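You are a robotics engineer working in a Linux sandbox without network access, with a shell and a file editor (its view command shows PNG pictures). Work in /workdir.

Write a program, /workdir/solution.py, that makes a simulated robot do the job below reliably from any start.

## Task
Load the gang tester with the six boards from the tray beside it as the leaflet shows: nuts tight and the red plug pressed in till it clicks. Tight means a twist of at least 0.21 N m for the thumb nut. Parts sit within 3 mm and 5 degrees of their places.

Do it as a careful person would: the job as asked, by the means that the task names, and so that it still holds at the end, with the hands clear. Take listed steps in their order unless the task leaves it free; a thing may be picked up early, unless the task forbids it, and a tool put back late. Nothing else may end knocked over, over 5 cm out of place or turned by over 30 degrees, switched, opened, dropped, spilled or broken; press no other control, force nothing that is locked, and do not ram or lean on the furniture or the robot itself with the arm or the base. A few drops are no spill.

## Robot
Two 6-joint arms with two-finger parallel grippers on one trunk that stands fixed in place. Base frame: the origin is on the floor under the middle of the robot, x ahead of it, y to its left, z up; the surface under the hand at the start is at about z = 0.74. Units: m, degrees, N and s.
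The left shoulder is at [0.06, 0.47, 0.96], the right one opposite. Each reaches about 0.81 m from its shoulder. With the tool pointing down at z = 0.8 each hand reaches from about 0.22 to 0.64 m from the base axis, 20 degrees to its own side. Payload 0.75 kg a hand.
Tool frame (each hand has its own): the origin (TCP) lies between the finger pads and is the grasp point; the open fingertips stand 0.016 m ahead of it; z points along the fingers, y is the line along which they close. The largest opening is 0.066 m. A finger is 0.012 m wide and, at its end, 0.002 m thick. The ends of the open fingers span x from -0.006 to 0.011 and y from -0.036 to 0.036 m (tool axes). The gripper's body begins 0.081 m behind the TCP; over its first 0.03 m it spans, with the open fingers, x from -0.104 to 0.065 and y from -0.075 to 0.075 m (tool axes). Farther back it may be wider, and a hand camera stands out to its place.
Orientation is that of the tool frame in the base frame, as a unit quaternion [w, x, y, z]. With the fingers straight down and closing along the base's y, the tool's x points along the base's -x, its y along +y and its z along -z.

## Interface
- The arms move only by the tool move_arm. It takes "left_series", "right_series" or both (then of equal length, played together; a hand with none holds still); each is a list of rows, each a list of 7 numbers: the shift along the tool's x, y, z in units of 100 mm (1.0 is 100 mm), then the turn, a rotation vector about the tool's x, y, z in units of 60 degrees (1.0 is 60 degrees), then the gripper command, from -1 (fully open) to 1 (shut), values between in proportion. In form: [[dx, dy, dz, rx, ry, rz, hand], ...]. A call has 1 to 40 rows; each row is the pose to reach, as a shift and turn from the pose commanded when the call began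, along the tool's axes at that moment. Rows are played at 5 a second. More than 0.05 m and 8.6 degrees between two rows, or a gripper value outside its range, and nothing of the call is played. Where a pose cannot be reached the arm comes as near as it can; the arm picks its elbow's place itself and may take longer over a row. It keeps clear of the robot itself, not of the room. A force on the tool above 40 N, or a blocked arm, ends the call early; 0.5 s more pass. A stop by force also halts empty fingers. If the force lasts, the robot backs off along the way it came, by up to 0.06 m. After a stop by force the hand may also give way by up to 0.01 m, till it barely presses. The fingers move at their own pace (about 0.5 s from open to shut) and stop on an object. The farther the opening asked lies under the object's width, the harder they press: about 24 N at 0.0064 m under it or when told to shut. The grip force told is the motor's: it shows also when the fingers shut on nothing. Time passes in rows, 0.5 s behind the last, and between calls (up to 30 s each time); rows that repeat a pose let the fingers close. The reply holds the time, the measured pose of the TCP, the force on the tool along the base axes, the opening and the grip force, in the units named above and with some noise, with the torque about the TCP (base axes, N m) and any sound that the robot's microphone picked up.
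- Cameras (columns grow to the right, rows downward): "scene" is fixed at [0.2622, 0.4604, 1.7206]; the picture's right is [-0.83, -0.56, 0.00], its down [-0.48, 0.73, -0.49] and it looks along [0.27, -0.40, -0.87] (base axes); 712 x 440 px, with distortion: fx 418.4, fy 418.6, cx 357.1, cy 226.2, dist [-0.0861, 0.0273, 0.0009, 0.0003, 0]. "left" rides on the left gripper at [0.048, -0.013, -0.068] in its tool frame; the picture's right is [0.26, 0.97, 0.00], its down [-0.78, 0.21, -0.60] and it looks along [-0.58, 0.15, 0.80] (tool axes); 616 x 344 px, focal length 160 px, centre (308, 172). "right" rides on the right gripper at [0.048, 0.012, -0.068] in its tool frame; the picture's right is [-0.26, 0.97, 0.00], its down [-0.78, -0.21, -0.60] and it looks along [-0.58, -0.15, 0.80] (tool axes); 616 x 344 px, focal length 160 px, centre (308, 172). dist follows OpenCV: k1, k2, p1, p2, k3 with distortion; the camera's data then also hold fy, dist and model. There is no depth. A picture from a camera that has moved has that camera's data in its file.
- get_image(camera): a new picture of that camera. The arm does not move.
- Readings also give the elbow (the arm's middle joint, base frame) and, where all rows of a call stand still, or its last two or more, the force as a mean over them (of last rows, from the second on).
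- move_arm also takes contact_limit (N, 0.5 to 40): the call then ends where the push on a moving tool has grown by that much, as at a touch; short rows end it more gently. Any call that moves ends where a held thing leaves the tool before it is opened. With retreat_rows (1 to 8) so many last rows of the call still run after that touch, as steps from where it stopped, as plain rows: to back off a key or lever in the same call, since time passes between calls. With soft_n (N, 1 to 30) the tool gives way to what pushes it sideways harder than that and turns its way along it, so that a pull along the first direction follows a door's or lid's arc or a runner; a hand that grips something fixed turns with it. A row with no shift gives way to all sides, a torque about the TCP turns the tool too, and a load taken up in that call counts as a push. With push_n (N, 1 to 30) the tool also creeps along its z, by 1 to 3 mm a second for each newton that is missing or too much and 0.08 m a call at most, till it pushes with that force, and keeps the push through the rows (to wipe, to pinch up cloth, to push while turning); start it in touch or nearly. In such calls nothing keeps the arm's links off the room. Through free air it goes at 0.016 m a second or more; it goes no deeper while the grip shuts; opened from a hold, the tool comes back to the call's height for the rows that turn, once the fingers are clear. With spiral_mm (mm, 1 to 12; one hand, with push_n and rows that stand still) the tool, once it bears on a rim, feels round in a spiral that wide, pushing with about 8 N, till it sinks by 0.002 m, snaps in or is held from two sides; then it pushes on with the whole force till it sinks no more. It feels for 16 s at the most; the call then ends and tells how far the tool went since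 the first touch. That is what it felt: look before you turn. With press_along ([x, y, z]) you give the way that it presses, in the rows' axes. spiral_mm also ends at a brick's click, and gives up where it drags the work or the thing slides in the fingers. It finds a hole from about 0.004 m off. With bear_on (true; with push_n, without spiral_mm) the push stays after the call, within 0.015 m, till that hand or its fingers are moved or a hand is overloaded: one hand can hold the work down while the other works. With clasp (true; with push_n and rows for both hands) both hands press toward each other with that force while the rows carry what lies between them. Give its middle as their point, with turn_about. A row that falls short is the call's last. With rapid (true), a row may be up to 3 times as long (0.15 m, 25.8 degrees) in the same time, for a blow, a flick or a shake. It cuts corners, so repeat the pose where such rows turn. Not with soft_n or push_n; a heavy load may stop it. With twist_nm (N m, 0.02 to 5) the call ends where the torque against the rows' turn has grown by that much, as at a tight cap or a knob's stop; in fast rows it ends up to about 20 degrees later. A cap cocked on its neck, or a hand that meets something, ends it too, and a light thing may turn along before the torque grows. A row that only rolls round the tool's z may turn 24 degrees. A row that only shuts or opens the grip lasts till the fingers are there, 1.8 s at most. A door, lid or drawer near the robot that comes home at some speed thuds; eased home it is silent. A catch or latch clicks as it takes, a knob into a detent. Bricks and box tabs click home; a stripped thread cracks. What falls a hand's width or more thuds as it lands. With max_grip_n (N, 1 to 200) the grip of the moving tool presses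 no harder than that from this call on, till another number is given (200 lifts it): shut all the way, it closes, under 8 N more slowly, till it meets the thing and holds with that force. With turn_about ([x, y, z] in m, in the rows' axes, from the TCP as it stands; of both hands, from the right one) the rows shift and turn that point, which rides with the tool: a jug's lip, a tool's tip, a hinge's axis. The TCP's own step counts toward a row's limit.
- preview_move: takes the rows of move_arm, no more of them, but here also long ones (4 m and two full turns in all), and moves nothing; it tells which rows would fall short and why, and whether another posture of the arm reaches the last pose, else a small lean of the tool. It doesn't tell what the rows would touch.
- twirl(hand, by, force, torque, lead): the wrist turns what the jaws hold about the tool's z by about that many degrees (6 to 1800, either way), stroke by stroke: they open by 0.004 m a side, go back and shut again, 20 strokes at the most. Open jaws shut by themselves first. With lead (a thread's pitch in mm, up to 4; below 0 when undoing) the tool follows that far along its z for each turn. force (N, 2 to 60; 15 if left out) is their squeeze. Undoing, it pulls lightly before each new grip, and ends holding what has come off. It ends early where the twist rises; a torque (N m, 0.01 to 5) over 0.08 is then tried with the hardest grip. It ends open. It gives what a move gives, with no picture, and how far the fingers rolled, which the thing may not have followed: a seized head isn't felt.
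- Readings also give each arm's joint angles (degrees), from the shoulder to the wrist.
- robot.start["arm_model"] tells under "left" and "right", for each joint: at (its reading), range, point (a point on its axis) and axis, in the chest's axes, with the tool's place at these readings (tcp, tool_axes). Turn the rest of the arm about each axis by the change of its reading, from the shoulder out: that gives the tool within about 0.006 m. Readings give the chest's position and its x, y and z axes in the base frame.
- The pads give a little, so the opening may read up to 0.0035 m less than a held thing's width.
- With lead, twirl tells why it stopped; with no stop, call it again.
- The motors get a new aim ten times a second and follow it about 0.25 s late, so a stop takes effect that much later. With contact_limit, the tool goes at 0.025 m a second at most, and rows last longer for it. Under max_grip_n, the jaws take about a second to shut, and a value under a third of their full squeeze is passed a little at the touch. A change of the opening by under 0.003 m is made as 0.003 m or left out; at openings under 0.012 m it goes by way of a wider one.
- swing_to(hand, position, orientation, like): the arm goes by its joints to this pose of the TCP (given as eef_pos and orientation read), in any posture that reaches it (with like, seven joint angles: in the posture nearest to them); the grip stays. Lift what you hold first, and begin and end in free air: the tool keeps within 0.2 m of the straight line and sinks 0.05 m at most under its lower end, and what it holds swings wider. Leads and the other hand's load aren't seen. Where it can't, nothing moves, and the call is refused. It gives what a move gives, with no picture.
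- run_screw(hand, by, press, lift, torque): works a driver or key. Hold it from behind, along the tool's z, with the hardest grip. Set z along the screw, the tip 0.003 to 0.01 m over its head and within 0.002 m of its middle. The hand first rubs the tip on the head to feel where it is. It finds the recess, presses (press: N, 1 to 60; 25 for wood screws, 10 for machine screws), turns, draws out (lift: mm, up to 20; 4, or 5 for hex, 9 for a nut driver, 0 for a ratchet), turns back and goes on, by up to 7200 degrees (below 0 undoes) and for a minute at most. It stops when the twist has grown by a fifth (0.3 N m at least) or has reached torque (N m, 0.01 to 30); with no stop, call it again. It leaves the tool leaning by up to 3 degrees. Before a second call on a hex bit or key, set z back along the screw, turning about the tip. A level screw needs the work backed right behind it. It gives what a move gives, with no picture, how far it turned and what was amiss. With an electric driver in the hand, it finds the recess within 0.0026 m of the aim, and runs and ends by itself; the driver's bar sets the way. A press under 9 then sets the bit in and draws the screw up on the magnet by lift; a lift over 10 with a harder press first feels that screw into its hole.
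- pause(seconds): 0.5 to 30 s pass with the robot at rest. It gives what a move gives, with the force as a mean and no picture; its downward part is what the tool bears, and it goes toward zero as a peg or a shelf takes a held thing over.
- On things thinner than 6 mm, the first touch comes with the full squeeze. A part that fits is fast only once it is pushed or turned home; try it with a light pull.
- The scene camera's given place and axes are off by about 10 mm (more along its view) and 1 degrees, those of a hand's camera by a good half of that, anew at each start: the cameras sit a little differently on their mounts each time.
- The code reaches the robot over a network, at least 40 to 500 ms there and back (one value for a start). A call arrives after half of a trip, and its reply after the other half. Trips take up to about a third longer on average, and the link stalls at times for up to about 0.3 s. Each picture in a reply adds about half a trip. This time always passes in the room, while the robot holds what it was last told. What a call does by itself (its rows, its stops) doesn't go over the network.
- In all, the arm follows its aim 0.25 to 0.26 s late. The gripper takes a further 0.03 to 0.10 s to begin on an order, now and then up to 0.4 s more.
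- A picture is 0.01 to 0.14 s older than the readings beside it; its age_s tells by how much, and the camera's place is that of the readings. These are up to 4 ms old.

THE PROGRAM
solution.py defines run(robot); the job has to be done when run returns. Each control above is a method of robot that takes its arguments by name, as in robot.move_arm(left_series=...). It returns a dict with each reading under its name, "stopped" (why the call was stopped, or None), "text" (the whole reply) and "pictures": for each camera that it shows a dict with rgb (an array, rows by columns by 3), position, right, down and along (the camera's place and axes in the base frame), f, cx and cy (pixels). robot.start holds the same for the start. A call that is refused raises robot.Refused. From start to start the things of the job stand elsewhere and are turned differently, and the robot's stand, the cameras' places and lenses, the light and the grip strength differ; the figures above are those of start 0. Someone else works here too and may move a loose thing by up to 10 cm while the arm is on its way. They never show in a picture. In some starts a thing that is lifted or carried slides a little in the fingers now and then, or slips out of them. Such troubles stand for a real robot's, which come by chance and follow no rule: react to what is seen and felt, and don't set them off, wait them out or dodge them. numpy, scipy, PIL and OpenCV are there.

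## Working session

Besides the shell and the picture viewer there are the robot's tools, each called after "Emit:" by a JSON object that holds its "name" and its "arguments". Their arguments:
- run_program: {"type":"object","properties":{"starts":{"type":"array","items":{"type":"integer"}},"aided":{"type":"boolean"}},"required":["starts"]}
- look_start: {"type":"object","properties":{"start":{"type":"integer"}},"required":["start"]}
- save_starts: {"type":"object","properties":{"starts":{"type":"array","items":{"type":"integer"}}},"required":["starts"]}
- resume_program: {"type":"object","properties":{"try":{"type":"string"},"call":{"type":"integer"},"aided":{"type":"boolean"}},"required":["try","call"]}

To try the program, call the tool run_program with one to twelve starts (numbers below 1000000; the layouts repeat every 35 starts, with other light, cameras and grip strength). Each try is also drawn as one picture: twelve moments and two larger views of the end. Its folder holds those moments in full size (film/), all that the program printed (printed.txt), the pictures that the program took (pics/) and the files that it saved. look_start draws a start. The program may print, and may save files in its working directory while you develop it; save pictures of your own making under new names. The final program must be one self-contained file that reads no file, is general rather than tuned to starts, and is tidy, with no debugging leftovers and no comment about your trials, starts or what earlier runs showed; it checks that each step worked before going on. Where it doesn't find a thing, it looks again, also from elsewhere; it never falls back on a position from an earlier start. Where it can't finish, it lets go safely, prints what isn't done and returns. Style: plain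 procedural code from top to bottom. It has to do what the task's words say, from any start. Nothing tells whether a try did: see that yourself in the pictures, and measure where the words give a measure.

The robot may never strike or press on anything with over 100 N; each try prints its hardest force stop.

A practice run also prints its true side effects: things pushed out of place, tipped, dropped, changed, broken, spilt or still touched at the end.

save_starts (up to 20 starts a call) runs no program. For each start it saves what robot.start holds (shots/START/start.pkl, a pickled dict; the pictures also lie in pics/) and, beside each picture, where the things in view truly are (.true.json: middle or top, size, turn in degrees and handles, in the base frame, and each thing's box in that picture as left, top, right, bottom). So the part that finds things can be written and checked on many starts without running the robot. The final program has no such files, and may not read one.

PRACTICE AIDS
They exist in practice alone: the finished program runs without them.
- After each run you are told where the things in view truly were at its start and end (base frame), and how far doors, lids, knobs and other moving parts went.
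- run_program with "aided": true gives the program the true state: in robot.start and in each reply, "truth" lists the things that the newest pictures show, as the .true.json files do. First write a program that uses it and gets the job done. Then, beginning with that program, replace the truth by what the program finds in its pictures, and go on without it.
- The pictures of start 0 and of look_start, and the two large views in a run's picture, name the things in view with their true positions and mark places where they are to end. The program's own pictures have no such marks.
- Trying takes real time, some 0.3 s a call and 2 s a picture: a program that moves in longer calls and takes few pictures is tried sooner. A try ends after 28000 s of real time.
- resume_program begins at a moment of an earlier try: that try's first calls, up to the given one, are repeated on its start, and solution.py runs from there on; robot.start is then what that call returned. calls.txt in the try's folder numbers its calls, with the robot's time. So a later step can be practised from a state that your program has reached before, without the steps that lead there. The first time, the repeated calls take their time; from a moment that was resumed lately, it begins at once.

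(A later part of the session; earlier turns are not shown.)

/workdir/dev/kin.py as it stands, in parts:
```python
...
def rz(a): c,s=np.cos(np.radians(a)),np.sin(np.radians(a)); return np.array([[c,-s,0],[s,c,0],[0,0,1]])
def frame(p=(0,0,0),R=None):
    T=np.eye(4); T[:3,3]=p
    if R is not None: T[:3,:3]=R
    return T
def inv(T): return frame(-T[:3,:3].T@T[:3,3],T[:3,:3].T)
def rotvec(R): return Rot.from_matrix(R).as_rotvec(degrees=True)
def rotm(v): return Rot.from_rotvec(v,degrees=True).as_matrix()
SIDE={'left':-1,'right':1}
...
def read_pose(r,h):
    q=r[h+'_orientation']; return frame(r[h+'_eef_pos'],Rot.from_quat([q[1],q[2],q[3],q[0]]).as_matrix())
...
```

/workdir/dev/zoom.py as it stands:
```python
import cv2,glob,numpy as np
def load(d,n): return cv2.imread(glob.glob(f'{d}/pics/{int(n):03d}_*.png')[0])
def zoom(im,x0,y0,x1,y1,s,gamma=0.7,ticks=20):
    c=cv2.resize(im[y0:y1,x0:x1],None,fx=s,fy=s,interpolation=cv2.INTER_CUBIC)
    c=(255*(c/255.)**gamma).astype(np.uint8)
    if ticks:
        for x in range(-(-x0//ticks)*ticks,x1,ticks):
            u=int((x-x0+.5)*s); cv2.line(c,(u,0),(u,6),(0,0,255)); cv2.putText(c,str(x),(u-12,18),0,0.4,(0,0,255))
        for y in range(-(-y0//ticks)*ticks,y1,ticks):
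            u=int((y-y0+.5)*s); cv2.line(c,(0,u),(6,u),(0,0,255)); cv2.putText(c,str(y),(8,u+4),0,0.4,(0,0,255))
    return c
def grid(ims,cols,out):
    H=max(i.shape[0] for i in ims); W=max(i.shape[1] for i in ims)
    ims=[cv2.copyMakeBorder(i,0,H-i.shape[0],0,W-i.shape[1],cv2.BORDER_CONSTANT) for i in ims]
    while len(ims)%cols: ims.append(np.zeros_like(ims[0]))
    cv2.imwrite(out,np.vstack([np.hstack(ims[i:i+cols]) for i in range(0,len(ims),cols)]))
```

View /workdir/v/a.png

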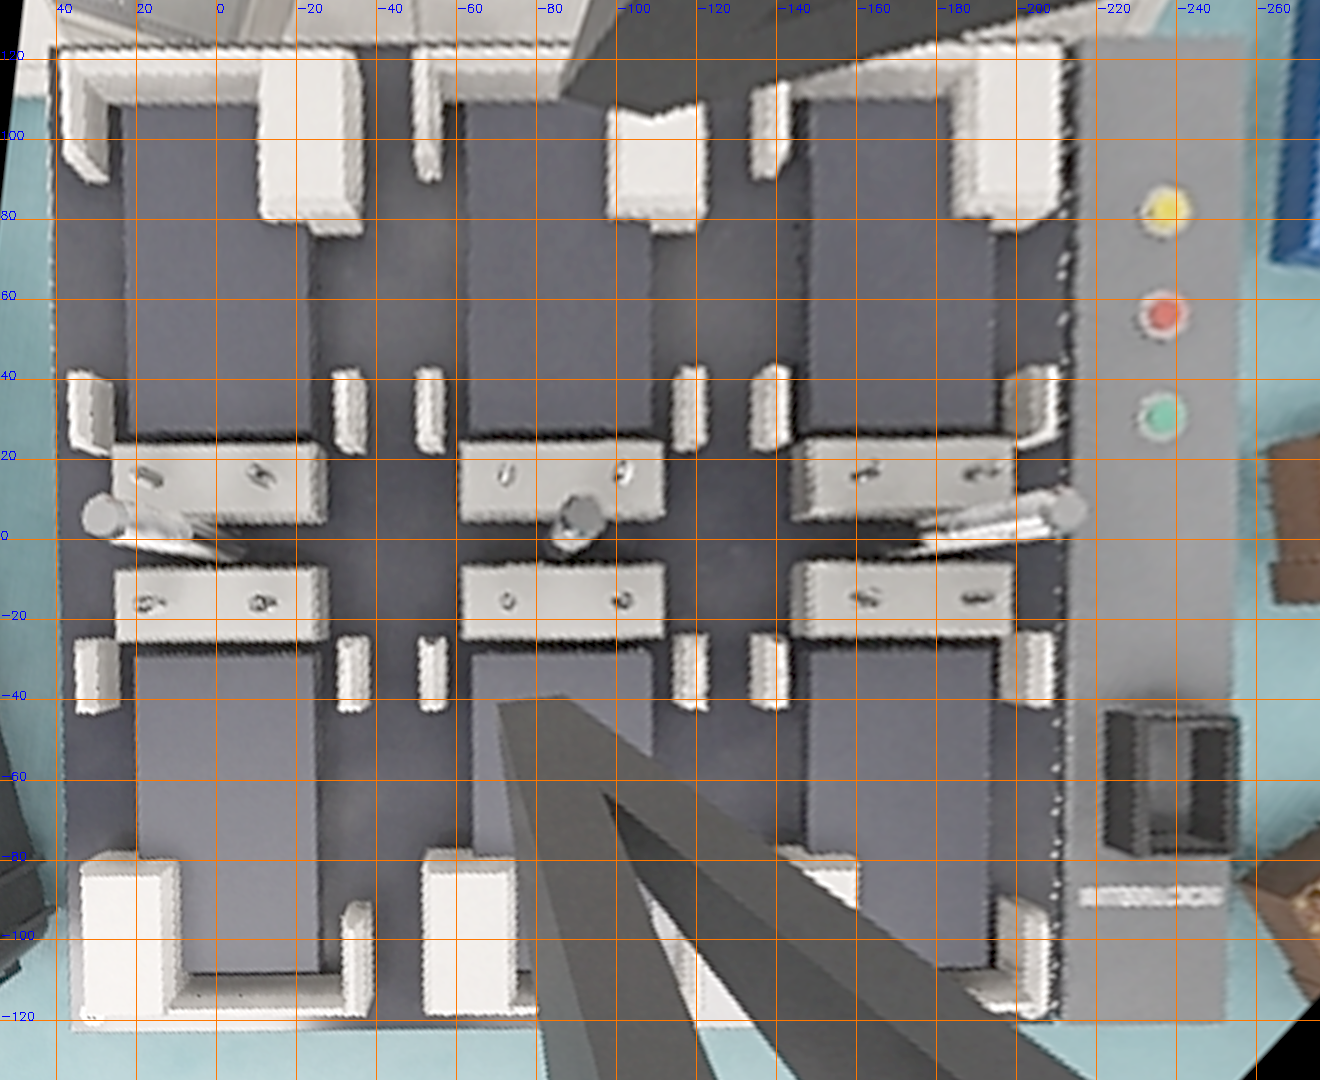

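```bash
cd /workdir; cat > dev/vis.py <<'EOF'
import cv2
from scipy.spatial import ConvexHull

def hull(points, colour, show=True):
    return np.array(points, float) / 1000, np.array(colour, float), show

def box(x0, x1, y0, y1, z0, z1, colour, show=True):
    return hull([(x, y, z) for x in (x0, x1) for y in (y0, y1) for z in (z0, z1)], colour, show)

def ring(x, y, z, r, n=16):
    a = np.arange(n) * 2 * np.pi / n
    return [(x + r * c, y + r * s, z) for c, s in zip(np.cos(a), np.sin(a))]

def moved(solids, T):
    return [(p @ T[:3, :3].T + T[:3, 3], colour, show) for p, colour, show in solids]

def build(solids, step=0.002):
    planes, samples, first = [], [], 0
    for s, (p, _, show) in enumerate(solids):
        h = ConvexHull(p)
        n = h.equations[:, :3]
        face = (n @ n.T > 0.9995).argmax(1)
        planes.append(h.equations[np.unique(face)])
        for i, neighbours in enumerate(h.neighbors if show else []):
            for k, j in enumerate(neighbours):
                if i < j and face[i] != face[j]:
                    a, b = np.delete(h.simplices[i], k)
                    count = max(1, round(np.linalg.norm(p[a] - p[b]) / step))
                    samples += [(s, first + a, first + b, (m + 0.5) / count, *n[i], *n[j]) for m in range(count)]
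        first += len(p)
    most = max(map(len, planes))
    samples = np.array(samples).reshape(-1, 10)
    corners = np.vstack([p for p, _, _ in solids])
    a, b = corners[samples[:, 1].astype(int)], corners[samples[:, 2].astype(int)]
    centre = np.array([(p.min(0) + p.max(0)) / 2 for p, _, _ in solids])
    return dict(planes=np.array([np.pad(q, ((0, most - len(q)), (0, 0)), 'edge') for q in planes]),
                centre=centre, radius=np.array([np.linalg.norm(s[0] - c, axis=1).max() for s, c in zip(solids, centre)]),
                colour=np.array([s[1] for s in solids]), solid=samples[:, 0].astype(int), abt=samples[:, 1:4],
                point=a + (b - a) * samples[:, 3:4], tangent=unit(b - a), n1=samples[:, 4:7], n2=samples[:, 7:10])

def unit(v):
    return v / (np.linalg.norm(v, axis=-1, keepdims=True) + 1e-12)

def apply(T, p):
    return np.asarray(p) @ T[..., :3, :3].swapaxes(-1, -2) + (T[..., None, :3, 3] if T.ndim > 2 else T[:3, 3])

def pixel(view, p):
    return view['f'] * p[..., :2] / np.maximum(p[..., 2:], 1e-3) + view['centre']

def rays(view, uv):
    return unit(np.c_[(np.asarray(uv, float) - view['centre']) / view['f'], np.ones(len(uv))])

def sample(image, uv):
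    flat = uv.reshape(-1, 2).astype(np.float32)
    grid = np.pad(flat, ((0, -len(flat) % 256 + 256), (0, 0))).reshape(-1, 256, 2)
    out = cv2.remap(image, grid, None, cv2.INTER_LINEAR, borderMode=cv2.BORDER_REPLICATE)
    return out.reshape(grid.shape[0] * 256, -1)[:len(flat)].reshape(*uv.shape[:-1], *image.shape[2:])

def cast(view, scene, uv):
    """What each pixel's ray meets first: distance, body, solid and shaded colour."""
    d0 = rays(view, uv)
    depth, owner, solid = np.full(len(uv), 9.0), np.full(len(uv), -1), np.full(len(uv), -1)
    colour = np.zeros((len(uv), 3))
    for k, (body, T) in enumerate(scene):
        local = inv(T) @ view['pose']
        o, d = local[:3, 3], d0 @ local[:3, :3].T
        c = body['centre'] - o
        r, s = np.nonzero((c * c).sum(1) - np.maximum(d @ c.T, 0) ** 2 < body['radius'] ** 2)
        if not len(r):
            continue
        planes = body['planes']
        rate = np.einsum('nfk,nk->nf', planes[s, :, :3], d[r]) + 1e-12
        t = -(planes[..., :3] @ o + planes[..., 3])[s] / rate
        entering = np.where(rate < 0, t, -9)
        face, near = entering.argmax(1), entering.max(1)
        hit = np.flatnonzero((near > 0) & (near < np.where(rate > 0, t, 9).min(1)) & (near < depth[r]))
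        hit = hit[np.argsort(-near[hit])]
        r, s = r[hit], s[hit]
        depth[r], owner[r], solid[r] = near[hit], k, s
        colour[r] = body['colour'][s] * (0.72 + 0.28 * planes[s, face[hit], :3] @ T[2, :3])[:, None]
    return depth, owner, solid, colour

def inside(view, uv, margin=2):
    h, w = view['rgb'].shape[:2]
    return (uv[..., 0] > margin) & (uv[..., 0] < w - 1 - margin) & (uv[..., 1] > margin) & (uv[..., 1] < h - 1 - margin)

def outline(view, body, T, others, backdrop=None, most=1500):
    """The visible edge samples of a body, each with the colour step that is expected across it."""
    to_camera = inv(view['pose']) @ T
    sight = inv(to_camera)[:3, 3] - body['point']
    front1, front2 = (body['n1'] * sight).sum(1) > 0, (body['n2'] * sight).sum(1) > 0
    sharp = (body['n1'] * body['n2']).sum(1) < 0.8
    p = apply(to_camera, body['point'])
    uv = pixel(view, p)
    keep = np.flatnonzero(((front1 != front2) | (front1 & sharp)) & (p[:, 2] > 0.015) & inside(view, uv))
    keep = keep[::len(keep) // (2 * most) + 1]
    p, uv = p[keep], uv[keep]
    normal = unit(pixel(view, p + 1e-4 * body['tangent'][keep] @ to_camera[:3, :3].T) - uv) @ [[0, 1], [-1, 0]]
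    found = cast(view, [(body, T)] + others, np.vstack([uv - 0.6 * normal, uv + 0.6 * normal, uv - 1.6 * normal, uv + 1.6 * normal]))
    depth, owner, solid, colour = (np.stack(np.split(a, 4)) for a in found)
    distance = np.linalg.norm(p, axis=1)
    own = (owner[:2] == 0) & (solid[:2] == body['solid'][keep]) & (depth[:2] > distance - 0.006)
    hidden = (depth < distance - 0.008) & ((owner != 0) | (solid != body['solid'][keep]))
    if backdrop is not None:
        colour[owner < 0] = backdrop
        known = True
    else:
        known = (owner >= 0).all(0)
    step = colour[3] - colour[2]
    good = own.any(0) & ~hidden.any(0) & known & (np.linalg.norm(step, axis=1) > 30) & ((step * (colour[1] - colour[0])).sum(1) > 0.3 * (step * step).sum(1))
    return dict(index=keep[good], point=body['point'][keep[good]], uv=uv[good], normal=normal[good], step=step[good])

def measure(view, edges, span):
    """Where each edge sample truly lies along its normal, and how clearly it shows."""
    k = np.arange(-span - 2, span + 3)
    line = edges['uv'][:, None] + k[:, None] * edges['normal'][:, None]
    side = (edges['normal'] @ [[0, 1], [-1, 0]])[:, None]
    profile = np.einsum('nkc,nc->nk', sum(sample(view['rgb'], line + a * side) for a in (-1, 0, 1)) / 3, unit(edges['step']))
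    g = (profile[:, 2:] - profile[:, :-2]) / np.linalg.norm(edges['step'], axis=1)[:, None]
    peak = (g[:, 1:-1] >= g[:, 2:]) & (g[:, 1:-1] > g[:, :-2])
    merit = np.clip(g[:, 1:-1], 0, 0.7) * peak * np.exp(-0.5 * (k[2:-2] / (span + 0.5)) ** 2)
    i, n = merit.argmax(1) + 1, np.arange(len(g))
    a, b, c = g[n, i - 1], g[n, i], g[n, i + 1]
    shift = k[i + 1] + np.clip((c - a) / np.maximum(4 * b - 2 * a - 2 * c, 1e-6), -0.5, 0.5)
    return edges['uv'] + shift[:, None] * edges['normal'], np.clip((merit.max(1) - 0.1) / 0.3, 0, 1)

def nudge(x):
    return frame(x[:3], rotm(x[3:]))

def gap_between(A, B):
    D = inv(A) @ B
    return np.r_[D[:3, 3], rotvec(D[:3, :3])]

def fit(view, body, T, others, sigma, spans=(5, 3, 2, 2), prior=None, backdrop=None):
    """Slide a body's pose till its edges lie on those of the picture. Gives the pose and the share of edges found."""
    prior, share, count = T if prior is None else prior, 0.0, 0
    for span in spans:
        edges = outline(view, body, T, others, backdrop)
        count = len(edges['uv'])
        if count < 12:
            return T, 0.0, count
        target, clear = measure(view, edges, span)
        for scale in (span, 0.6 * span, 0.4 * span, 0.3 * span):
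            to_camera = inv(view['pose']) @ T
            p = apply(to_camera, edges['point'])
            r = ((pixel(view, p) - target) * edges['normal']).sum(1)
            pull = np.c_[edges['normal'], -(edges['normal'] * p[:, :2]).sum(1) / p[:, 2]] * view['f'] / p[:, 2:] @ to_camera[:3, :3]
            J = np.c_[pull, np.radians(np.cross(edges['point'], pull))]
            w = clear / (1 + (r / scale) ** 2) ** 2
            stiff = 1 / np.square(sigma)
            T = T @ nudge(-np.linalg.solve(J.T @ (J * w[:, None]) + np.diag(stiff), J.T @ (w * r) + stiff * gap_between(prior, T)))
        share = np.mean((clear > 0.2) & (np.abs(r) < 1))
    return T, share, count

def search(view, body, T, others, poses, blur=1.5, backdrop=None):
    """How well the body's edges, as seen at T, agree with the picture at each of many poses."""
    edges = outline(view, body, T, others, backdrop, most=400)
    if len(edges['uv']) < 12:
        return np.zeros(len(poses))
    soft = cv2.GaussianBlur(view['rgb'], (0, 0), blur)
    gx, gy = (cv2.Sobel(soft, -1, dx, 1 - dx, scale=blur * 0.3) for dx in (1, 0))
    want = edges['step'] / (edges['step'] ** 2).sum(1)[:, None]
    merits = []
    for some in np.array_split(np.asarray(poses), len(poses) // 300 + 1):
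        uv = pixel(view, apply(inv(view['pose']) @ some, edges['point']))
        g = (sample(gx, uv) * want).sum(2) * edges['normal'][:, 0] + (sample(gy, uv) * want).sum(2) * edges['normal'][:, 1]
        merits.append((np.clip(g, -0.2, 0.6) * inside(view, uv)).mean(1))
    return np.concatenate(merits)
EOF
cat > dev/lib.py <<'EOF'
import sys,pickle,json,glob,os
sys.path.insert(0,'/workdir/dev')
from zoom import *
exec(open('/workdir/dev/kin.py').read()); exec(open('/workdir/dev/vis.py').read())
def mkview(rgb,pose,f=159.5): return dict(rgb=rgb.astype(np.float32),pose=pose,f=f,centre=np.array([307.5,171.5]))
def draw(view,items,s=3,crop=None,gamma=.6):
    im=cv2.resize(np.clip(view['rgb'],0,255).astype(np.uint8)[...,::-1],None,fx=s,fy=s,interpolation=cv2.INTER_CUBIC); im=(255*(im/255.)**gamma).astype(np.uint8)
    for uv,c in items:
        for u in uv: cv2.circle(im,tuple(np.round((u+.5)*s*8-4).astype(int).tolist()),8,c,-1,cv2.LINE_AA,3)
    if crop: im=im[int(crop[1]*s):int(crop[3]*s),int(crop[0]*s):int(crop[2]*s)]
    return im
def render(view,scene):
    h,w=view['rgb'].shape[:2]; uv=np.stack(np.meshgrid(np.arange(w),np.arange(h)),-1).reshape(-1,2)
    return np.concatenate([cast(view,scene,u)[3] for u in np.array_split(uv,20)]).reshape(h,w,3)
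EOF
cat > dev/par.py <<'EOF'
WHITE,GREY,PLATE,PAD,STEEL,TEAL,PANEL,CASE,BLACK=(230,228,222),(180,178,172),(42,40,50),(66,65,82),(170,170,170),(110,165,170),(105,105,108),(185,180,170),(30,30,32)
TP=dict(zp=30,zs=26,zpad=36,zr=45,zg=44,zc=40,a0=6.5,a1=24.5,ry=25,px0=27,px1=110,py=22.5,g0=24,g1=42,gi=29,go=35,ch=3,e0=111,e1=117,s0=90,k0=80,ky=-11,
  dx=15.5,dy=14.5,dz=54,dr=2,sr=4,sz=90,X=121,Y0=125,Y1=-125,Y2=-127,Y3=-168,zpan=29,sx=-61,sy=-148,sa=18,sb=13,sh=40,sw=3,rc=1)
def tester(p):
    g=type('P',(),p)
    def wall(x0,x1,y0,y1,c=(0,0,0,0)):
        return hull([(x,y,z) for x in(x0,x1) for y in(y0,y1) for z in(g.zp,g.zc)]+[(x,y,g.zg) for x in(x0+c[0],x1-c[1]) for y in(y0+c[2],y1-c[3])],WHITE)
    nest=[box(g.a0,g.a1,-g.ry,g.ry,g.zp,g.zr,GREY),box(g.px0,g.px1,-g.py,g.py,g.zp,g.zpad,PAD),
      wall(g.g0,g.g1,g.gi,g.go,(0,0,g.ch,0)),wall(g.g0,g.g1,-g.go,-g.gi,(0,0,0,g.ch)),wall(g.e0,g.e1,-g.go,g.go,(g.ch,0,0,0)),
      wall(g.s0,g.e1,g.gi,g.go,(0,0,g.ch,0)),wall(g.k0,g.e1,-g.go,g.ky,(g.ch,0,0,g.ch))]
    nest+=[hull(ring(g.dx,y,g.zr,g.dr,8)+ring(g.dx,y,g.dz,g.dr,8),(120,120,120),False) for y in(-g.dy,g.dy)]
    S=[]
    for y in(86,0,-86):
        for a in(0,180): S+=moved(nest,frame([0,y/1e3,0],rz(a)))
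        S.append(hull(ring(0,y,g.zp,g.sr)+ring(0,y,g.sz,g.sr),STEEL))
    S+=[box(-g.X,g.X,g.Y1,g.Y0,g.zs,g.zp,PLATE),box(-g.X,g.X,g.Y3,g.Y2,g.zs,g.zpan,PANEL),box(-g.X,g.X,g.Y3,g.Y0,0,g.zs,CASE)]
    S+=[box(g.sx-g.sa,g.sx+g.sa,g.sy+a,g.sy+a+g.sw,g.zpan,g.sh,BLACK) for a in(-g.sb,g.sb-g.sw)]
    S+=[box(g.sx+a,g.sx+a+g.sw,g.sy-g.sb,g.sy+g.sb,g.zpan,g.sh,BLACK) for a in(-g.sa,g.sa-g.sw)]
    return S
FP=dict(w=5,k=.06,xb=-15,xa=17.5,t0=2,ta=12,za=-38,xc=29,zc=-52,tb=18)
def finger(p,s):
    g=type('P',(),p)
    def pt(x,z,t): return [(x,s*g.k*(16-z),z),(x,s*(g.k*(16-z)+t),z)]
    return [hull(pt(-g.w,16,g.t0)+pt(g.w,16,g.t0)+pt(g.xa,g.za,g.ta)+pt(-g.w+(g.xb+g.w)*(16-g.za)/73,g.za,g.ta),(50,50,50)),
            hull(pt(g.xa,g.za,g.ta)+pt(-g.w+(g.xb+g.w)*(16-g.za)/73,g.za,g.ta)+pt(g.xb,-57,g.tb)+pt(g.xc,g.zc,g.tb)+pt(g.xc,-64,g.tb)+pt(g.xb,-64,g.tb),(50,50,50),False)]
EOF
cat > dev/t1.py <<'EOF'
exec(open('/workdir/dev/lib.py').read()); exec(open('dev/par.py').read())
import time
V=pickle.load(open('dev/V1.pkl','rb')); v=[v for v in V if v['name']=='005/039_right'][0]
B=build(tester(TP),.0025); TAB=build([box(-330,330,-600,600,-20,0,TEAL,False)]); print(len(B['point']))
C=pickle.load(open('dev/C39.pkl','rb')); view=mkview(v['p']['rgb'],C)
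t=time.time(); T,s,n=fit(view,B,np.eye(4),[(TAB,np.eye(4))],[.02]*3+[5]*3); print(time.time()-t,s,n,gap_between(np.eye(4),T))
e=outline(view,B,T,[(TAB,np.eye(4))],most=9000); tg,cl=measure(view,e,2)
cv2.imwrite('v/a.png',draw(view,[(e['uv'],(0,0,255))],4,(40,0,420,344)))
EOF
python3 dev/t1.py
```

```text
8900
0.2156360149383545 0.49827467218771565 1449 [ 7.14911104e-04 -2.79852289e-04  3.10500103e-03 -3.78738150e-02
 -1.43582779e+00  3.56675743e-01]
```

View /workdir/v/a.png

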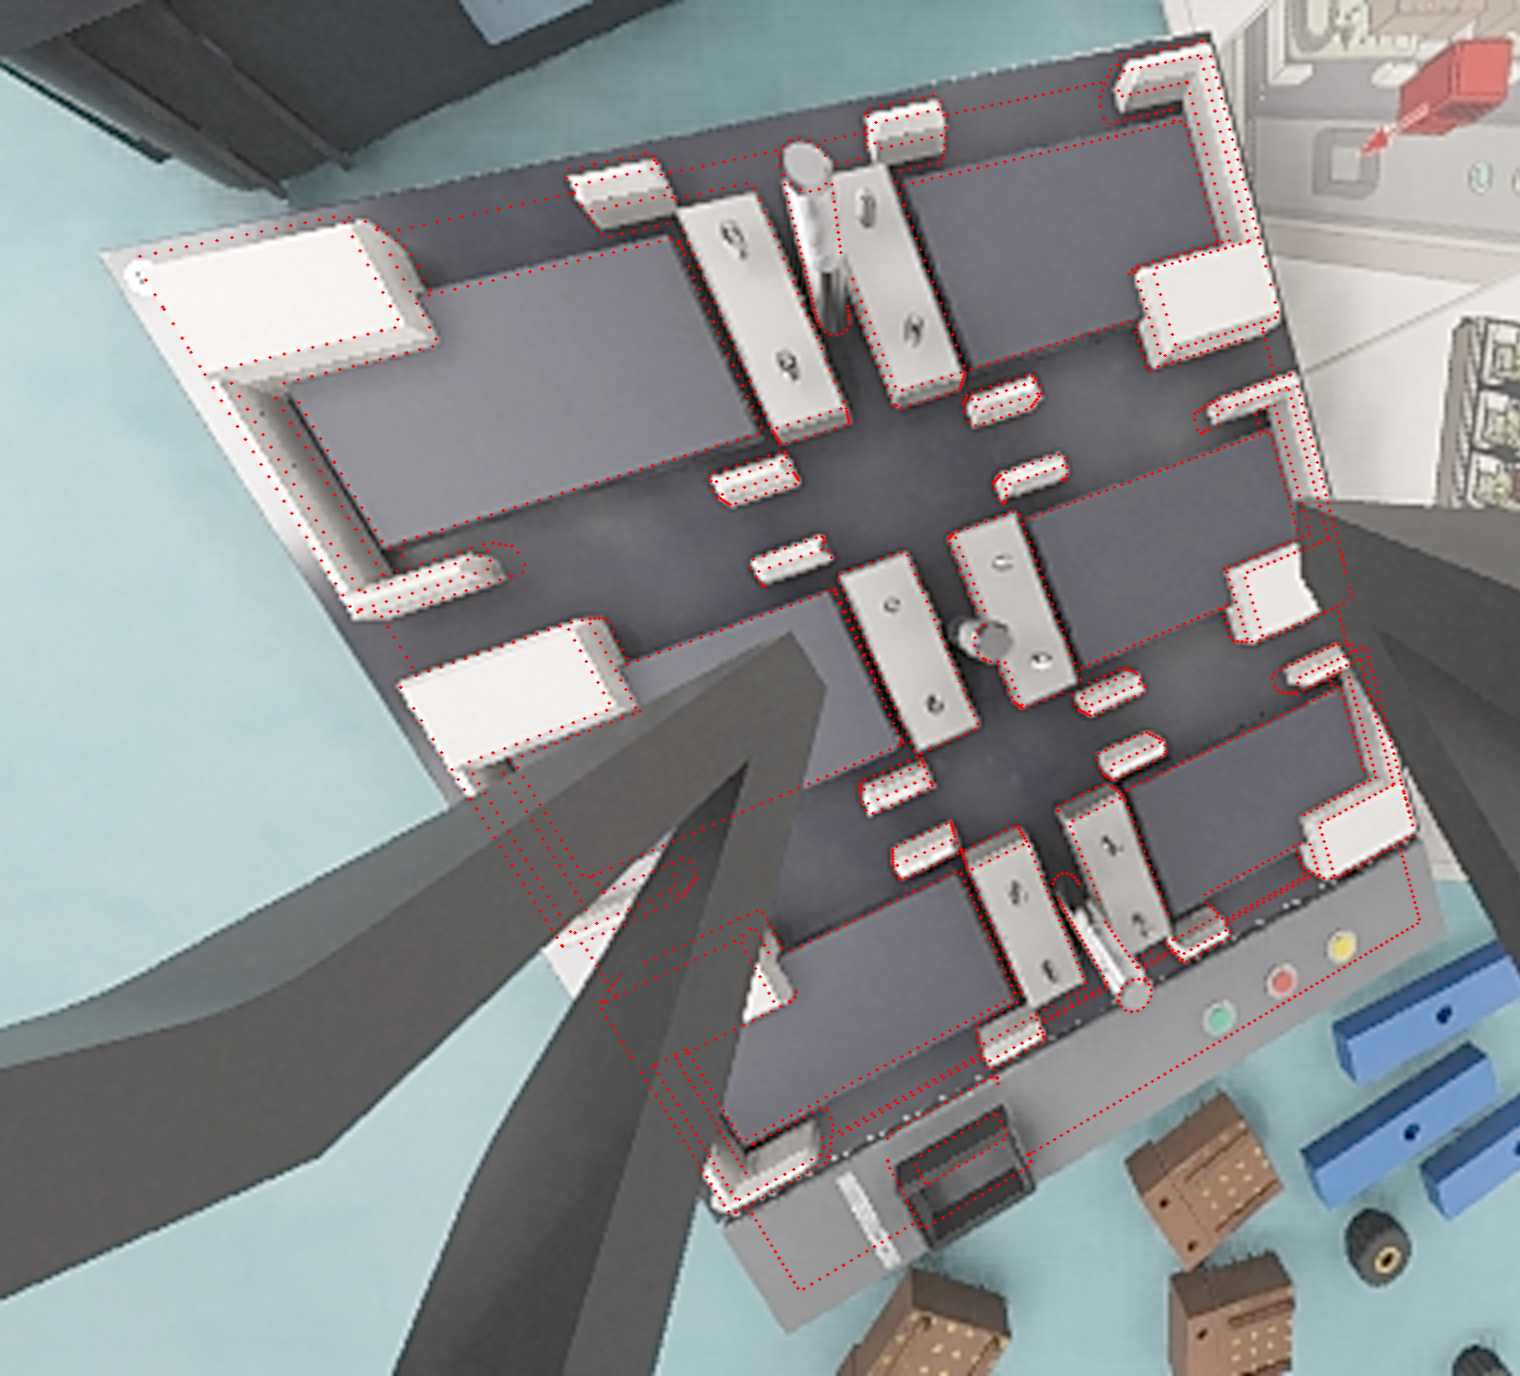

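```bash
cd /workdir; cat >> dev/lib.py <<'EOF'
import scipy.sparse as sp, scipy.sparse.linalg as spl
def corners(solids): return np.vstack([s[0] for s in solids])
def param_fit(make,P,free,obs,poses,priors,span,step=.002,psig=3.,backdrop=None,iters=4,verbose=True):
    """obs: list of dict(view, key(model variant), pose(index), post(4x4 fixed), others(fn T->list)); body pose = poses[i]@post"""
    keys={o['key'] for o in obs}
    B={k:build(make(P,k),step) for k in keys}
    D={k:np.array([(corners(make({**P,n:P[n]+1e-3},k))-corners(make(P,k)))/1e-3 for n in free]).reshape(len(free),-1,3) if free else None for k in keys}
    M=[]
    for o in obs:
        b=B[o['key']]; T=poses[o['pose']]@o['post']
        e=outline(o['view'],b,T,o['others'](poses[o['pose']]),backdrop,most=1500)
        if len(e['uv'])<5: M.append(None); continue
        tg,cl=measure(o['view'],e,span); abt=b['abt'][e['index']]; a,bb,t=abt[:,0].astype(int),abt[:,1].astype(int),abt[:,2:]
        M.append((e,tg,cl,D[o['key']][:,a]*(1-t)+D[o['key']][:,bb]*t if free else np.zeros((0,len(a),3))))
    x=np.zeros(len(free)); n=len(free); N=n+6*len(poses)
    for scale in np.linspace(span,max(.5,.3*span),iters):
        H=np.zeros((N,N)); g=np.zeros(N); shares=[]
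        for o,m in zip(obs,M):
            if m is None: shares.append(0); continue
            e,tg,cl,d=m; i=o['pose']; view=o['view']
            pt=apply(o['post'],e['point']+np.einsum('p,pnk->nk',x,d)); tc=inv(view['pose'])@poses[i]; p=apply(tc,pt)
            r=((pixel(view,p)-tg)*e['normal']).sum(1)
            pull=np.c_[e['normal'],-(e['normal']*p[:,:2]).sum(1)/p[:,2]]*view['f']/p[:,2:]@tc[:3,:3]
            J=np.c_[np.einsum('nk,pnk->np',pull@o['post'][:3,:3],d),pull,np.radians(np.cross(pt,pull))]
            w=cl/(1+(r/scale)**2)**2; ix=np.r_[:n,n+6*i:n+6*i+6]
            H[np.ix_(ix,ix)]+=J.T@(J*w[:,None]); g[ix]+=J.T@(w*r); shares.append(np.mean((cl>.2)&(abs(r)<1)))
        H[:n,:n]+=np.eye(n)/psig**2; g[:n]+=x/psig**2
        for i,(T0,s) in enumerate(priors):
            ix=np.r_[n+6*i:n+6*i+6]; H[ix,ix]+=1/np.square(s); g[ix]+=gap_between(T0,poses[i])/np.square(s)
        dx=-np.linalg.solve(H,g); x+=dx[:n]
        for i in range(len(poses)): poses[i]=poses[i]@nudge(dx[n+6*i:n+6*i+6])
    for k,v in zip(free,x): P[k]=P[k]+v
    if verbose: print('span',span,'share %.3f'%np.mean(shares))
    return np.array(shares)
def picpose(p): return frame(p['position'],Rot.from_matrix(np.array([p['right'],p['down'],p['along']]).T).as_matrix())
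EOF
cat > dev/t2.py <<'EOF'
exec(open('/workdir/dev/lib.py').read()); exec(open('dev/par.py').read())
obs=[];poses=[];priors=[];tags=[]
def add(rgb,C,gap,i):
    view=mkview(rgb,C)
    for s in(-1,1): obs.append(dict(view=view,key=s,pose=i,post=frame([0,s*gap/2,0]),others=lambda T:[]))
NOM={}
for st in range(25):
    d=pickle.load(open(f'shots/{st}/start.pkl','rb'))
    for h in SIDE:
        p=d['pictures'][h]; C=inv(read_pose(d,h))@picpose(p)
        if st==1: NOM[h]=C; idx=len(poses); NOM[h+'i']=idx
        add(p['rgb'],C,d[h+'_finger_gap'],len(poses)); T0=frame([.005,0,-.003]); tags.append((st,h))
        view=obs[-1]['view']; b=build(moved(finger(FP,-1),frame([0,-.033,0]))+moved(finger(FP,1),frame([0,.033,0])))
        G=np.array([frame([x,y,z]) for x in np.arange(-.015,.025,.002) for y in np.arange(-.014,.015,.002) for z in np.arange(-.02,.015,.003)])
        m=search(view,b,T0,[],G,2,(150,170,170)); poses.append(G[m.argmax()]); priors.append((T0,[.1]*3+[.3]*3))
for l in pickle.load(open('runs/005_start1/log.pkl','rb')):
    if l['kind']=='pic' and l['h']!='scene' and .01<l['last'][l['h']+'_finger_gap']<.06:
        h=l['h']
        for k in range(3): add(l['r']['pictures'][h]['rgb'],NOM[h],l['last'][h+'_finger_gap'],NOM[h+'i'])
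for span in(6,5,4,3,3,2,2):
    sh=param_fit(finger,FP,['w','k','xb','xa','t0','ta'],obs,poses,priors,span,.001,backdrop=(150,170,170))
print({k:round(v,3) for k,v in FP.items()})
X=np.array([gap_between(np.eye(4),T) for T in poses]); X[:,:3]*=1e3
print(np.median(X[::2],0).round(2),X[::2].std(0).round(2)); print(np.median(X[1::2],0).round(2),X[1::2].std(0).round(2)); print(X[2:4].round(2)); print(sh.round(1))
ims=[]
for i in(0,2,4,6,len(obs)-2,len(obs)-20):
    ims.append(draw(obs[i]['view'],[(outline(o['view'],build(finger(FP,o['key']),.001),poses[o['pose']]@o['post'],[],(150,170,170))['uv'],(0,0,255)) for o in obs[i:i+2]],1.5,(0,90,616,344)))
grid(ims,2,'v/a.png'); pickle.dump((FP,{h:inv(poses[NOM[h+'i']])@NOM[h] for h in SIDE}),open('dev/fing.pkl','wb'))
EOF
python3 dev/t2.py
```

```text
span 6 share 0.660
span 5 share 0.774
span 4 share 0.790
span 3 share 0.790
span 3 share 0.789
span 2 share 0.790
span 2 share 0.789
{'w': np.float64(4.941), 'k': np.float64(0.099), 'xb': np.float64(-31.036), 'xa': np.float64(15.697), 't0': np.float64(1.899), 'ta': np.float64(20.445), 'za': -38, 'xc': 29, 'zc': -52, 'tb': 18}
[ 3.26 -1.28  1.53  0.1   0.02  0.01] [5.09 2.65 5.23 0.25 0.18 0.27]
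[ 5.53  0.38  0.18  0.   -0.   -0.17] [5.28 4.52 5.91 0.25 0.2  0.37]
[[  6.2    0.87  -2.97   0.43  -0.08  -0.09]
 [ 10.11  -1.24 -10.27  -0.05  -0.25  -0.61]]
[0.6 0.6 0.9 0.7 0.8 0.7 0.9 0.6 0.5 0.7 0.9 0.7 0.5 0.6 0.9 0.5 0.7 0.8
 0.9 0.7 0.6 0.8 0.9 0.7 0.3 0.7 0.9 0.8 0.8 0.8 0.9 0.6 0.6 0.6 1.  0.7
 0.7 0.8 1.  1.  0.6 0.6 0.9 0.6 0.6 0.6 0.9 0.6 0.6 0.6 0.9 0.5 0.6 0.8
 0.9 0.7 0.8 0.6 0.9 0.5 0.6 0.7 1.  1.  0.6 0.7 0.9 0.8 0.5 0.8 1.  1.
 0.6 0.8 0.9 0.7 0.5 0.7 0.9 0.6 0.7 0.7 1.  0.6 0.5 0.8 0.9 0.5 0.6 0.8
 1.  1.  0.4 0.7 0.9 0.6 0.8 0.8 1.  0.8 1.  0.9 1.  0.9 1.  0.9 1.  0.8
 1.  0.8 1.  0.8 1.  0.8 1.  0.8 1.  0.8 0.8 1.  0.8 1.  0.8 1.  0.9 1.
 0.9 1.  0.9 1.  0.9 1.  0.9 1.  0.9 1. ]
```

View /workdir/v/a.png

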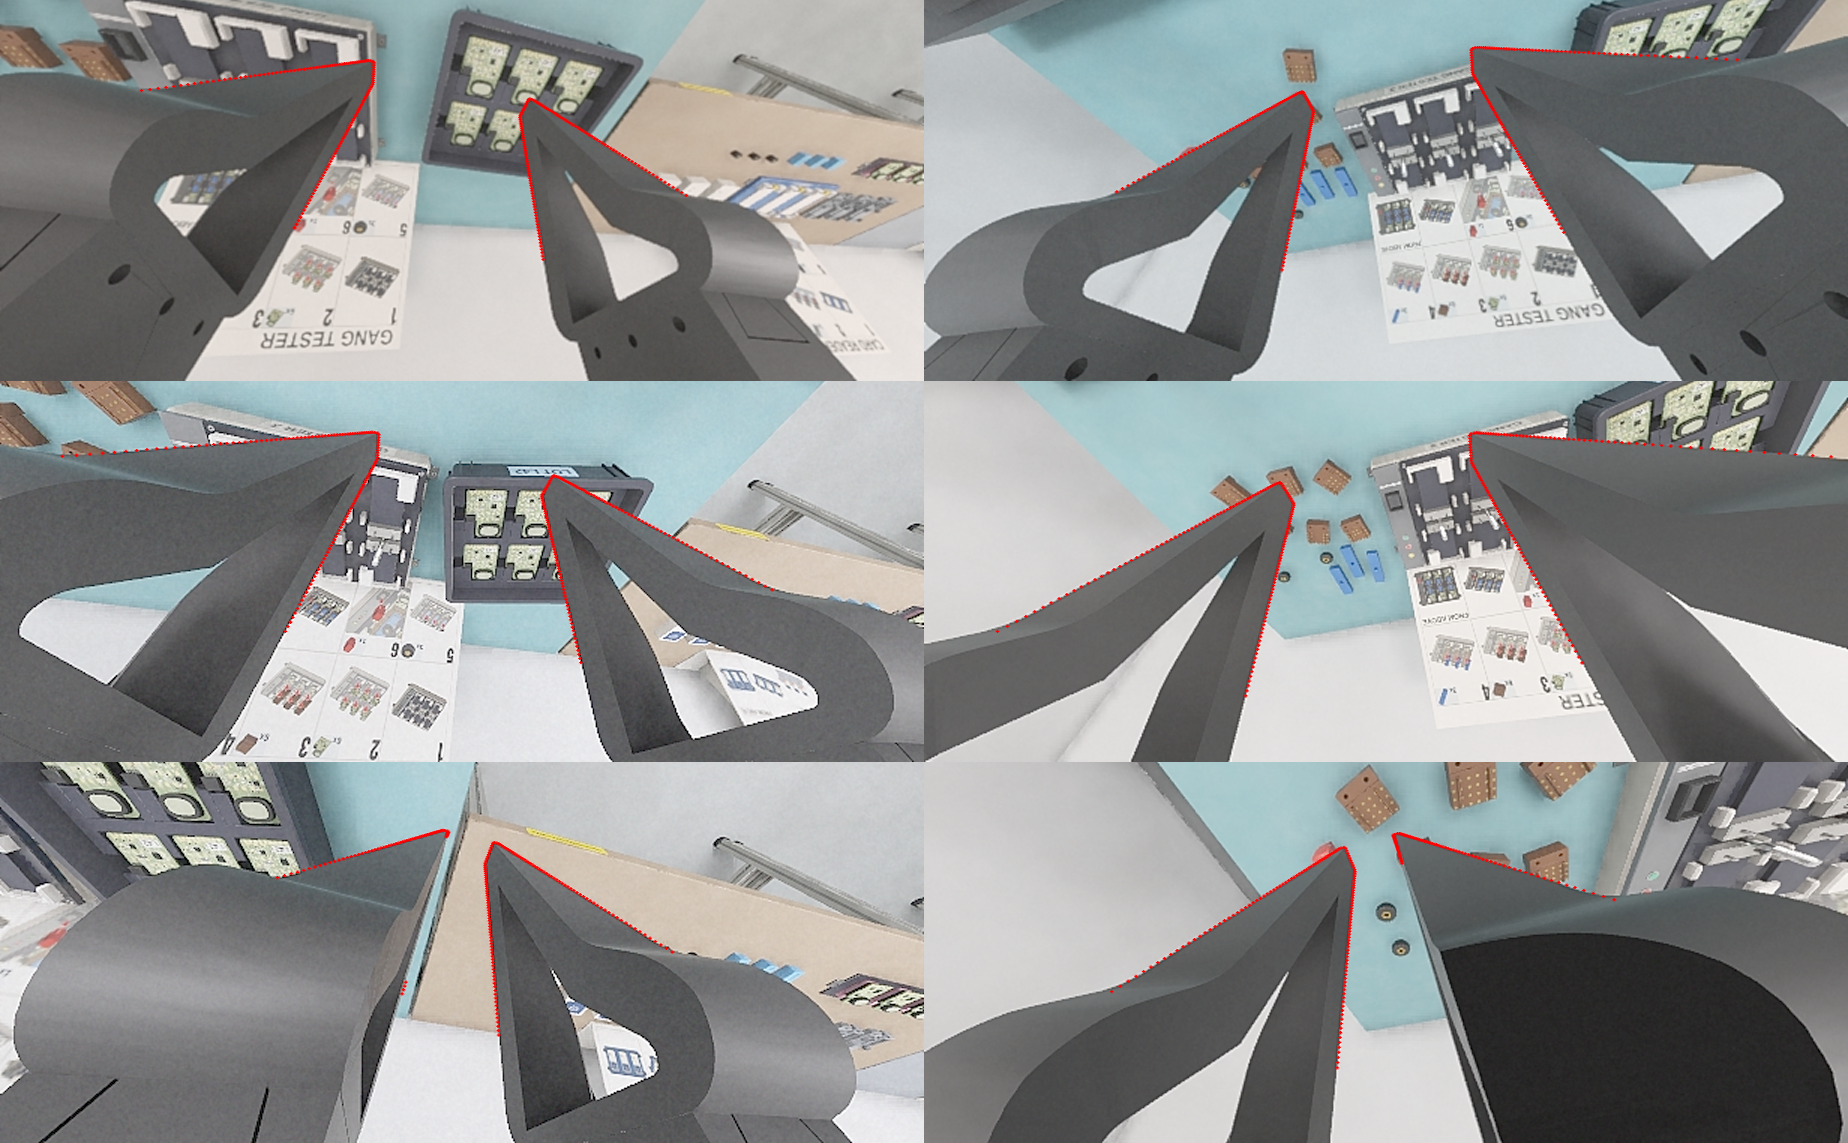

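```bash
cd /workdir; python3 - <<'EOF'
s=open('dev/par.py').read()
s=s[:s.index('FP=dict')]+'''
DARK=(50,50,50)
def finger(s):
    def cut(x,z,thick): return [(x+4.5,s*0.1*(16-z),z),(x+4.5,s*(0.1*(16-z)+thick),z)]
    return [hull(cut(-4.94,16,1.9)+cut(4.94,16,1.9)+cut(15.7,-38,20.4)+cut(-24.2,-38,20.4),DARK),
            hull(cut(16.5,-37,21)+cut(-24.5,-37,21)+cut(-31,-57,24)+cut(26,-48,24)+cut(27,-60,24)+cut(-25,-85,24)+cut(15,-85,24),DARK,False)]
FB={s:build(finger(s),.001) for s in(-1,1)}
def fingers(T,gap): return [(FB[s],T@frame([0,s*gap/2,0])) for s in(-1,1)]
TAB=build([box(-340,330,-600,600,-20,0,TEAL,False)])
'''
open('dev/par.py','w').write(s)
EOF
cat > dev/t3.py <<'EOF'
exec(open('/workdir/dev/lib.py').read()); exec(open('dev/par.py').read())
V=pickle.load(open('dev/V1.pkl','rb')); HE={h:frame([.0045,0,0])@T for h,T in pickle.load(open('dev/fing.pkl','rb'))[1].items()}
TP.update(s0=95,X=126,Y0=130,Y1=-130,Y2=-132,Y3=-172,zp=33,zs=28,zpan=32,sy=-150,sx=-62)
B=build(tester(TP),.0025); T0=frame([.56,-.023,.74])
obs=[];poses=[];priors=[]
for v in V:
    h=v['h']; Tt=read_pose(v['r'],h); view=mkview(v['p']['rgb'],Tt@HE[h]); F=fingers(Tt,.0659)
    e=outline(view,B,T0,F+[(TAB,T0)])
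    if len(e['uv'])<500 or np.ptp(e['uv'][:,1])<70: continue
    T=T0; C=view['pose']
    for k in range(2):
        G=np.array([C@nudge([0,0,z,a,b,c])@inv(C)@T for a in np.arange(-7,7.1,1)/(1+k) for b in np.arange(-7,7.1,1)/(1+k) for c in np.arange(-4,4.1,2)/(1+k) for z in(-.01,0,.01)])
        m=search(view,B,T,F+[(TAB,T)],G,2); T=G[m.argmax()]
    T,s,n=fit(view,B,T,F+[(TAB,T)],[.03]*3+[8]*3,(6,5,4,3,3,2))
    E=gap_between(Tt,T0@inv(T)@Tt); print(v['name'],'%.2f %.2f'%(m.max(),s),n,(E[:3]*1e3).round(1),E[3:].round(1))
    if s>.38:
        obs.append(dict(view=view,key=0,pose=len(poses),post=np.eye(4),F=F,name=v['name'],h=h,r=v['r'],Tt=Tt)); poses.append(T); priors.append((T,[.05]*3+[8]*3))
pickle.dump((obs,poses,priors,TP),open('dev/t3.pkl','wb'))
EOF
python3 dev/t3.py
```

```text
004/005_right 0.41 0.63 1362 [2.2 8.4 2. ] [-2.8  1.9  0.1]
004/008_right 0.37 0.59 1193 [1.5 3.5 9.3] [-4.6  0.5  0.4]
004/010_right 0.38 0.50 840 [3.6 3.1 9.5] [-3.2  0.6  1.6]
004/012_right 0.34 0.59 870 [-4.   5.7  4.6] [-2.2  0.4  1.6]
004/015_right 0.34 0.54 1093 [-1.6 -3.2  8.5] [-3.1 -0.8  1.8]
004/026_right 0.42 0.64 1011 [1.4 2.2 6.2] [-3.4  0.5 -0. ]
004/028_right 0.35 0.41 917 [-0.4  1.   8.6] [-5.9  1.6  0.4]
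004/043_left 0.37 0.58 412 [8.5 3.3 3.3] [-2.1 -2.  -1.5]
004/047_left 0.38 0.51 485 [-7.4 15.  16.3] [3.1 4.2 0.2]
004/050_left 0.36 0.59 943 [-1.  13.8  5.8] [1.1 2.5 0.1]
004/052_left 0.29 0.45 929 [4.7 5.9 2.6] [-2.1  2.8  0.2]
005/018_right 0.35 0.52 1237 [ 2.   3.8 -3.6] [-1.   0.3  0.9]
005/028_right 0.39 0.52 1350 [-5.2 -3.   6.1] [-0.8  2.5  2.5]
005/030_right 0.28 0.53 1302 [ 0.3 -3.3  5.6] [-1.4  0.2  1.1]
005/032_right 0.43 0.55 928 [-0.3 -4.5  8.1] [-0.2  2.5  2.5]
005/035_right 0.41 0.53 1025 [-2.7 -2.9  8.2] [-0.3  3.3  2.2]
005/037_right 0.40 0.55 836 [-3.9  0.4  9.4] [0.3 3.1 2.7]
005/039_right 0.40 0.63 1347 [ 3.5 -1.5  5. ] [-0.4  2.2  1.8]
005/042_right 0.48 0.67 1147 [ 2.3 -2.   5. ] [-1.5  3.2  1.5]
005/045_right 0.33 0.49 973 [-1.9  3.7  8.3] [-1.3 -2.2  0.9]
005/047_right 0.29 0.46 890 [-6.1  2.3 10.6] [-0.3 -1.4  1.7]
005/050_right 0.27 0.49 845 [2.5 6.5 9.7] [-2.8  0.9  1.1]
005/052_right 0.25 0.43 607 [0.4 1.2 6.5] [-4.5  2.2 -0. ]
005/075_left 0.34 0.51 510 [-3.   8.1 14.2] [-0.  -1.9  0.6]
005/082_left 0.47 0.77 1658 [-20.1   0.5   1.9] [-0.5  1.3 -1.1]
005/084_left 0.44 0.63 1422 [-19.1   0.2   3.4] [-0.9  0.6 -1.1]
005/086_left 0.34 0.63 1485 [-18.8  -2.9   2.4] [-1.   0.8 -1.1]
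005/089_left 0.38 0.72 966 [10.3 12.3  6.8] [ 2.4  0.2 -0.2]
005/091_left 0.27 0.58 1011 [15.2  2.6  5.8] [ 1.5 -0.3 -0.5]
005/094_left 0.29 0.62 734 [ 2.7 13.6  5.2] [ 0.4  2.9 -0.4]
```

```bash
cd /workdir; cat > dev/t4.py <<'EOF'
exec(open('/workdir/dev/lib.py').read()); exec(open('dev/par.py').read())
obs,poses,priors,TP=pickle.load(open('dev/t3.pkl','rb'))
for o in obs: o['others']=(lambda F:lambda T:F+[(TAB,T)])(o['F'])
free=[k for k in TP if k not in('dx','dy','dz','dr','rc','zr')]
for span in(5,4,3,3,2,2,2,2):
    sh=param_fit(lambda p,k:tester(p),TP,free,obs,poses,priors,span,.0025,psig=1)
print({k:round(float(v),1) for k,v in TP.items()}); print(sh.round(2))
for o in obs: del o['others']
pickle.dump((obs,poses,priors,TP),open('dev/t4.pkl','wb'))
B=build(tester(TP),.0025); ims=[]
for o,T in zip(obs,poses):
    if o['name'] in('004/010_right','005/047_right','005/052_right','005/091_left'):
        ims.append(draw(o['view'],[(outline(o['view'],B,T,o['F']+[(TAB,T)],most=9000)['uv'],(0,0,255))],3,(150,10,470,230)))
grid(ims,2,'v/a.png')
EOF
python3 dev/t4.py
```

```text
span 5 share 0.695
span 4 share 0.775
span 3 share 0.820
span 3 share 0.822
span 2 share 0.832
span 2 share 0.833
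span 2 share 0.833
span 2 share 0.833
{'zp': 34.9, 'zs': 27.3, 'zpad': 41.0, 'zr': 45.0, 'zg': 44.8, 'zc': 44.5, 'a0': 6.2, 'a1': 24.2, 'ry': 25.0, 'px0': 28.5, 'px1': 109.9, 'py': 22.9, 'g0': 24.3, 'g1': 42.1, 'gi': 30.3, 'go': 35.5, 'ch': -0.2, 'e0': 114.2, 'e1': 119.4, 's0': 94.4, 'k0': 80.6, 'ky': -12.5, 'dx': 15.5, 'dy': 14.5, 'dz': 54.0, 'dr': 2.0, 'sr': 4.2, 'sz': 92.9, 'X': 129.6, 'Y0': 131.7, 'Y1': -134.6, 'Y2': -134.6, 'Y3': -177.7, 'zpan': 34.6, 'sx': -62.8, 'sy': -156.2, 'sa': 17.9, 'sb': 12.6, 'sh': 45.2, 'sw': 2.1, 'rc': 1.0}
[0.85 0.92 0.89 0.85 0.81 0.88 0.83 0.69 0.79 0.83 0.57 0.8  0.86 0.9
 0.93 0.91 0.91 0.88 0.93 0.8  0.76 0.81 0.78 0.66 0.94 0.92 0.89 0.84
 0.79 0.8 ]
```

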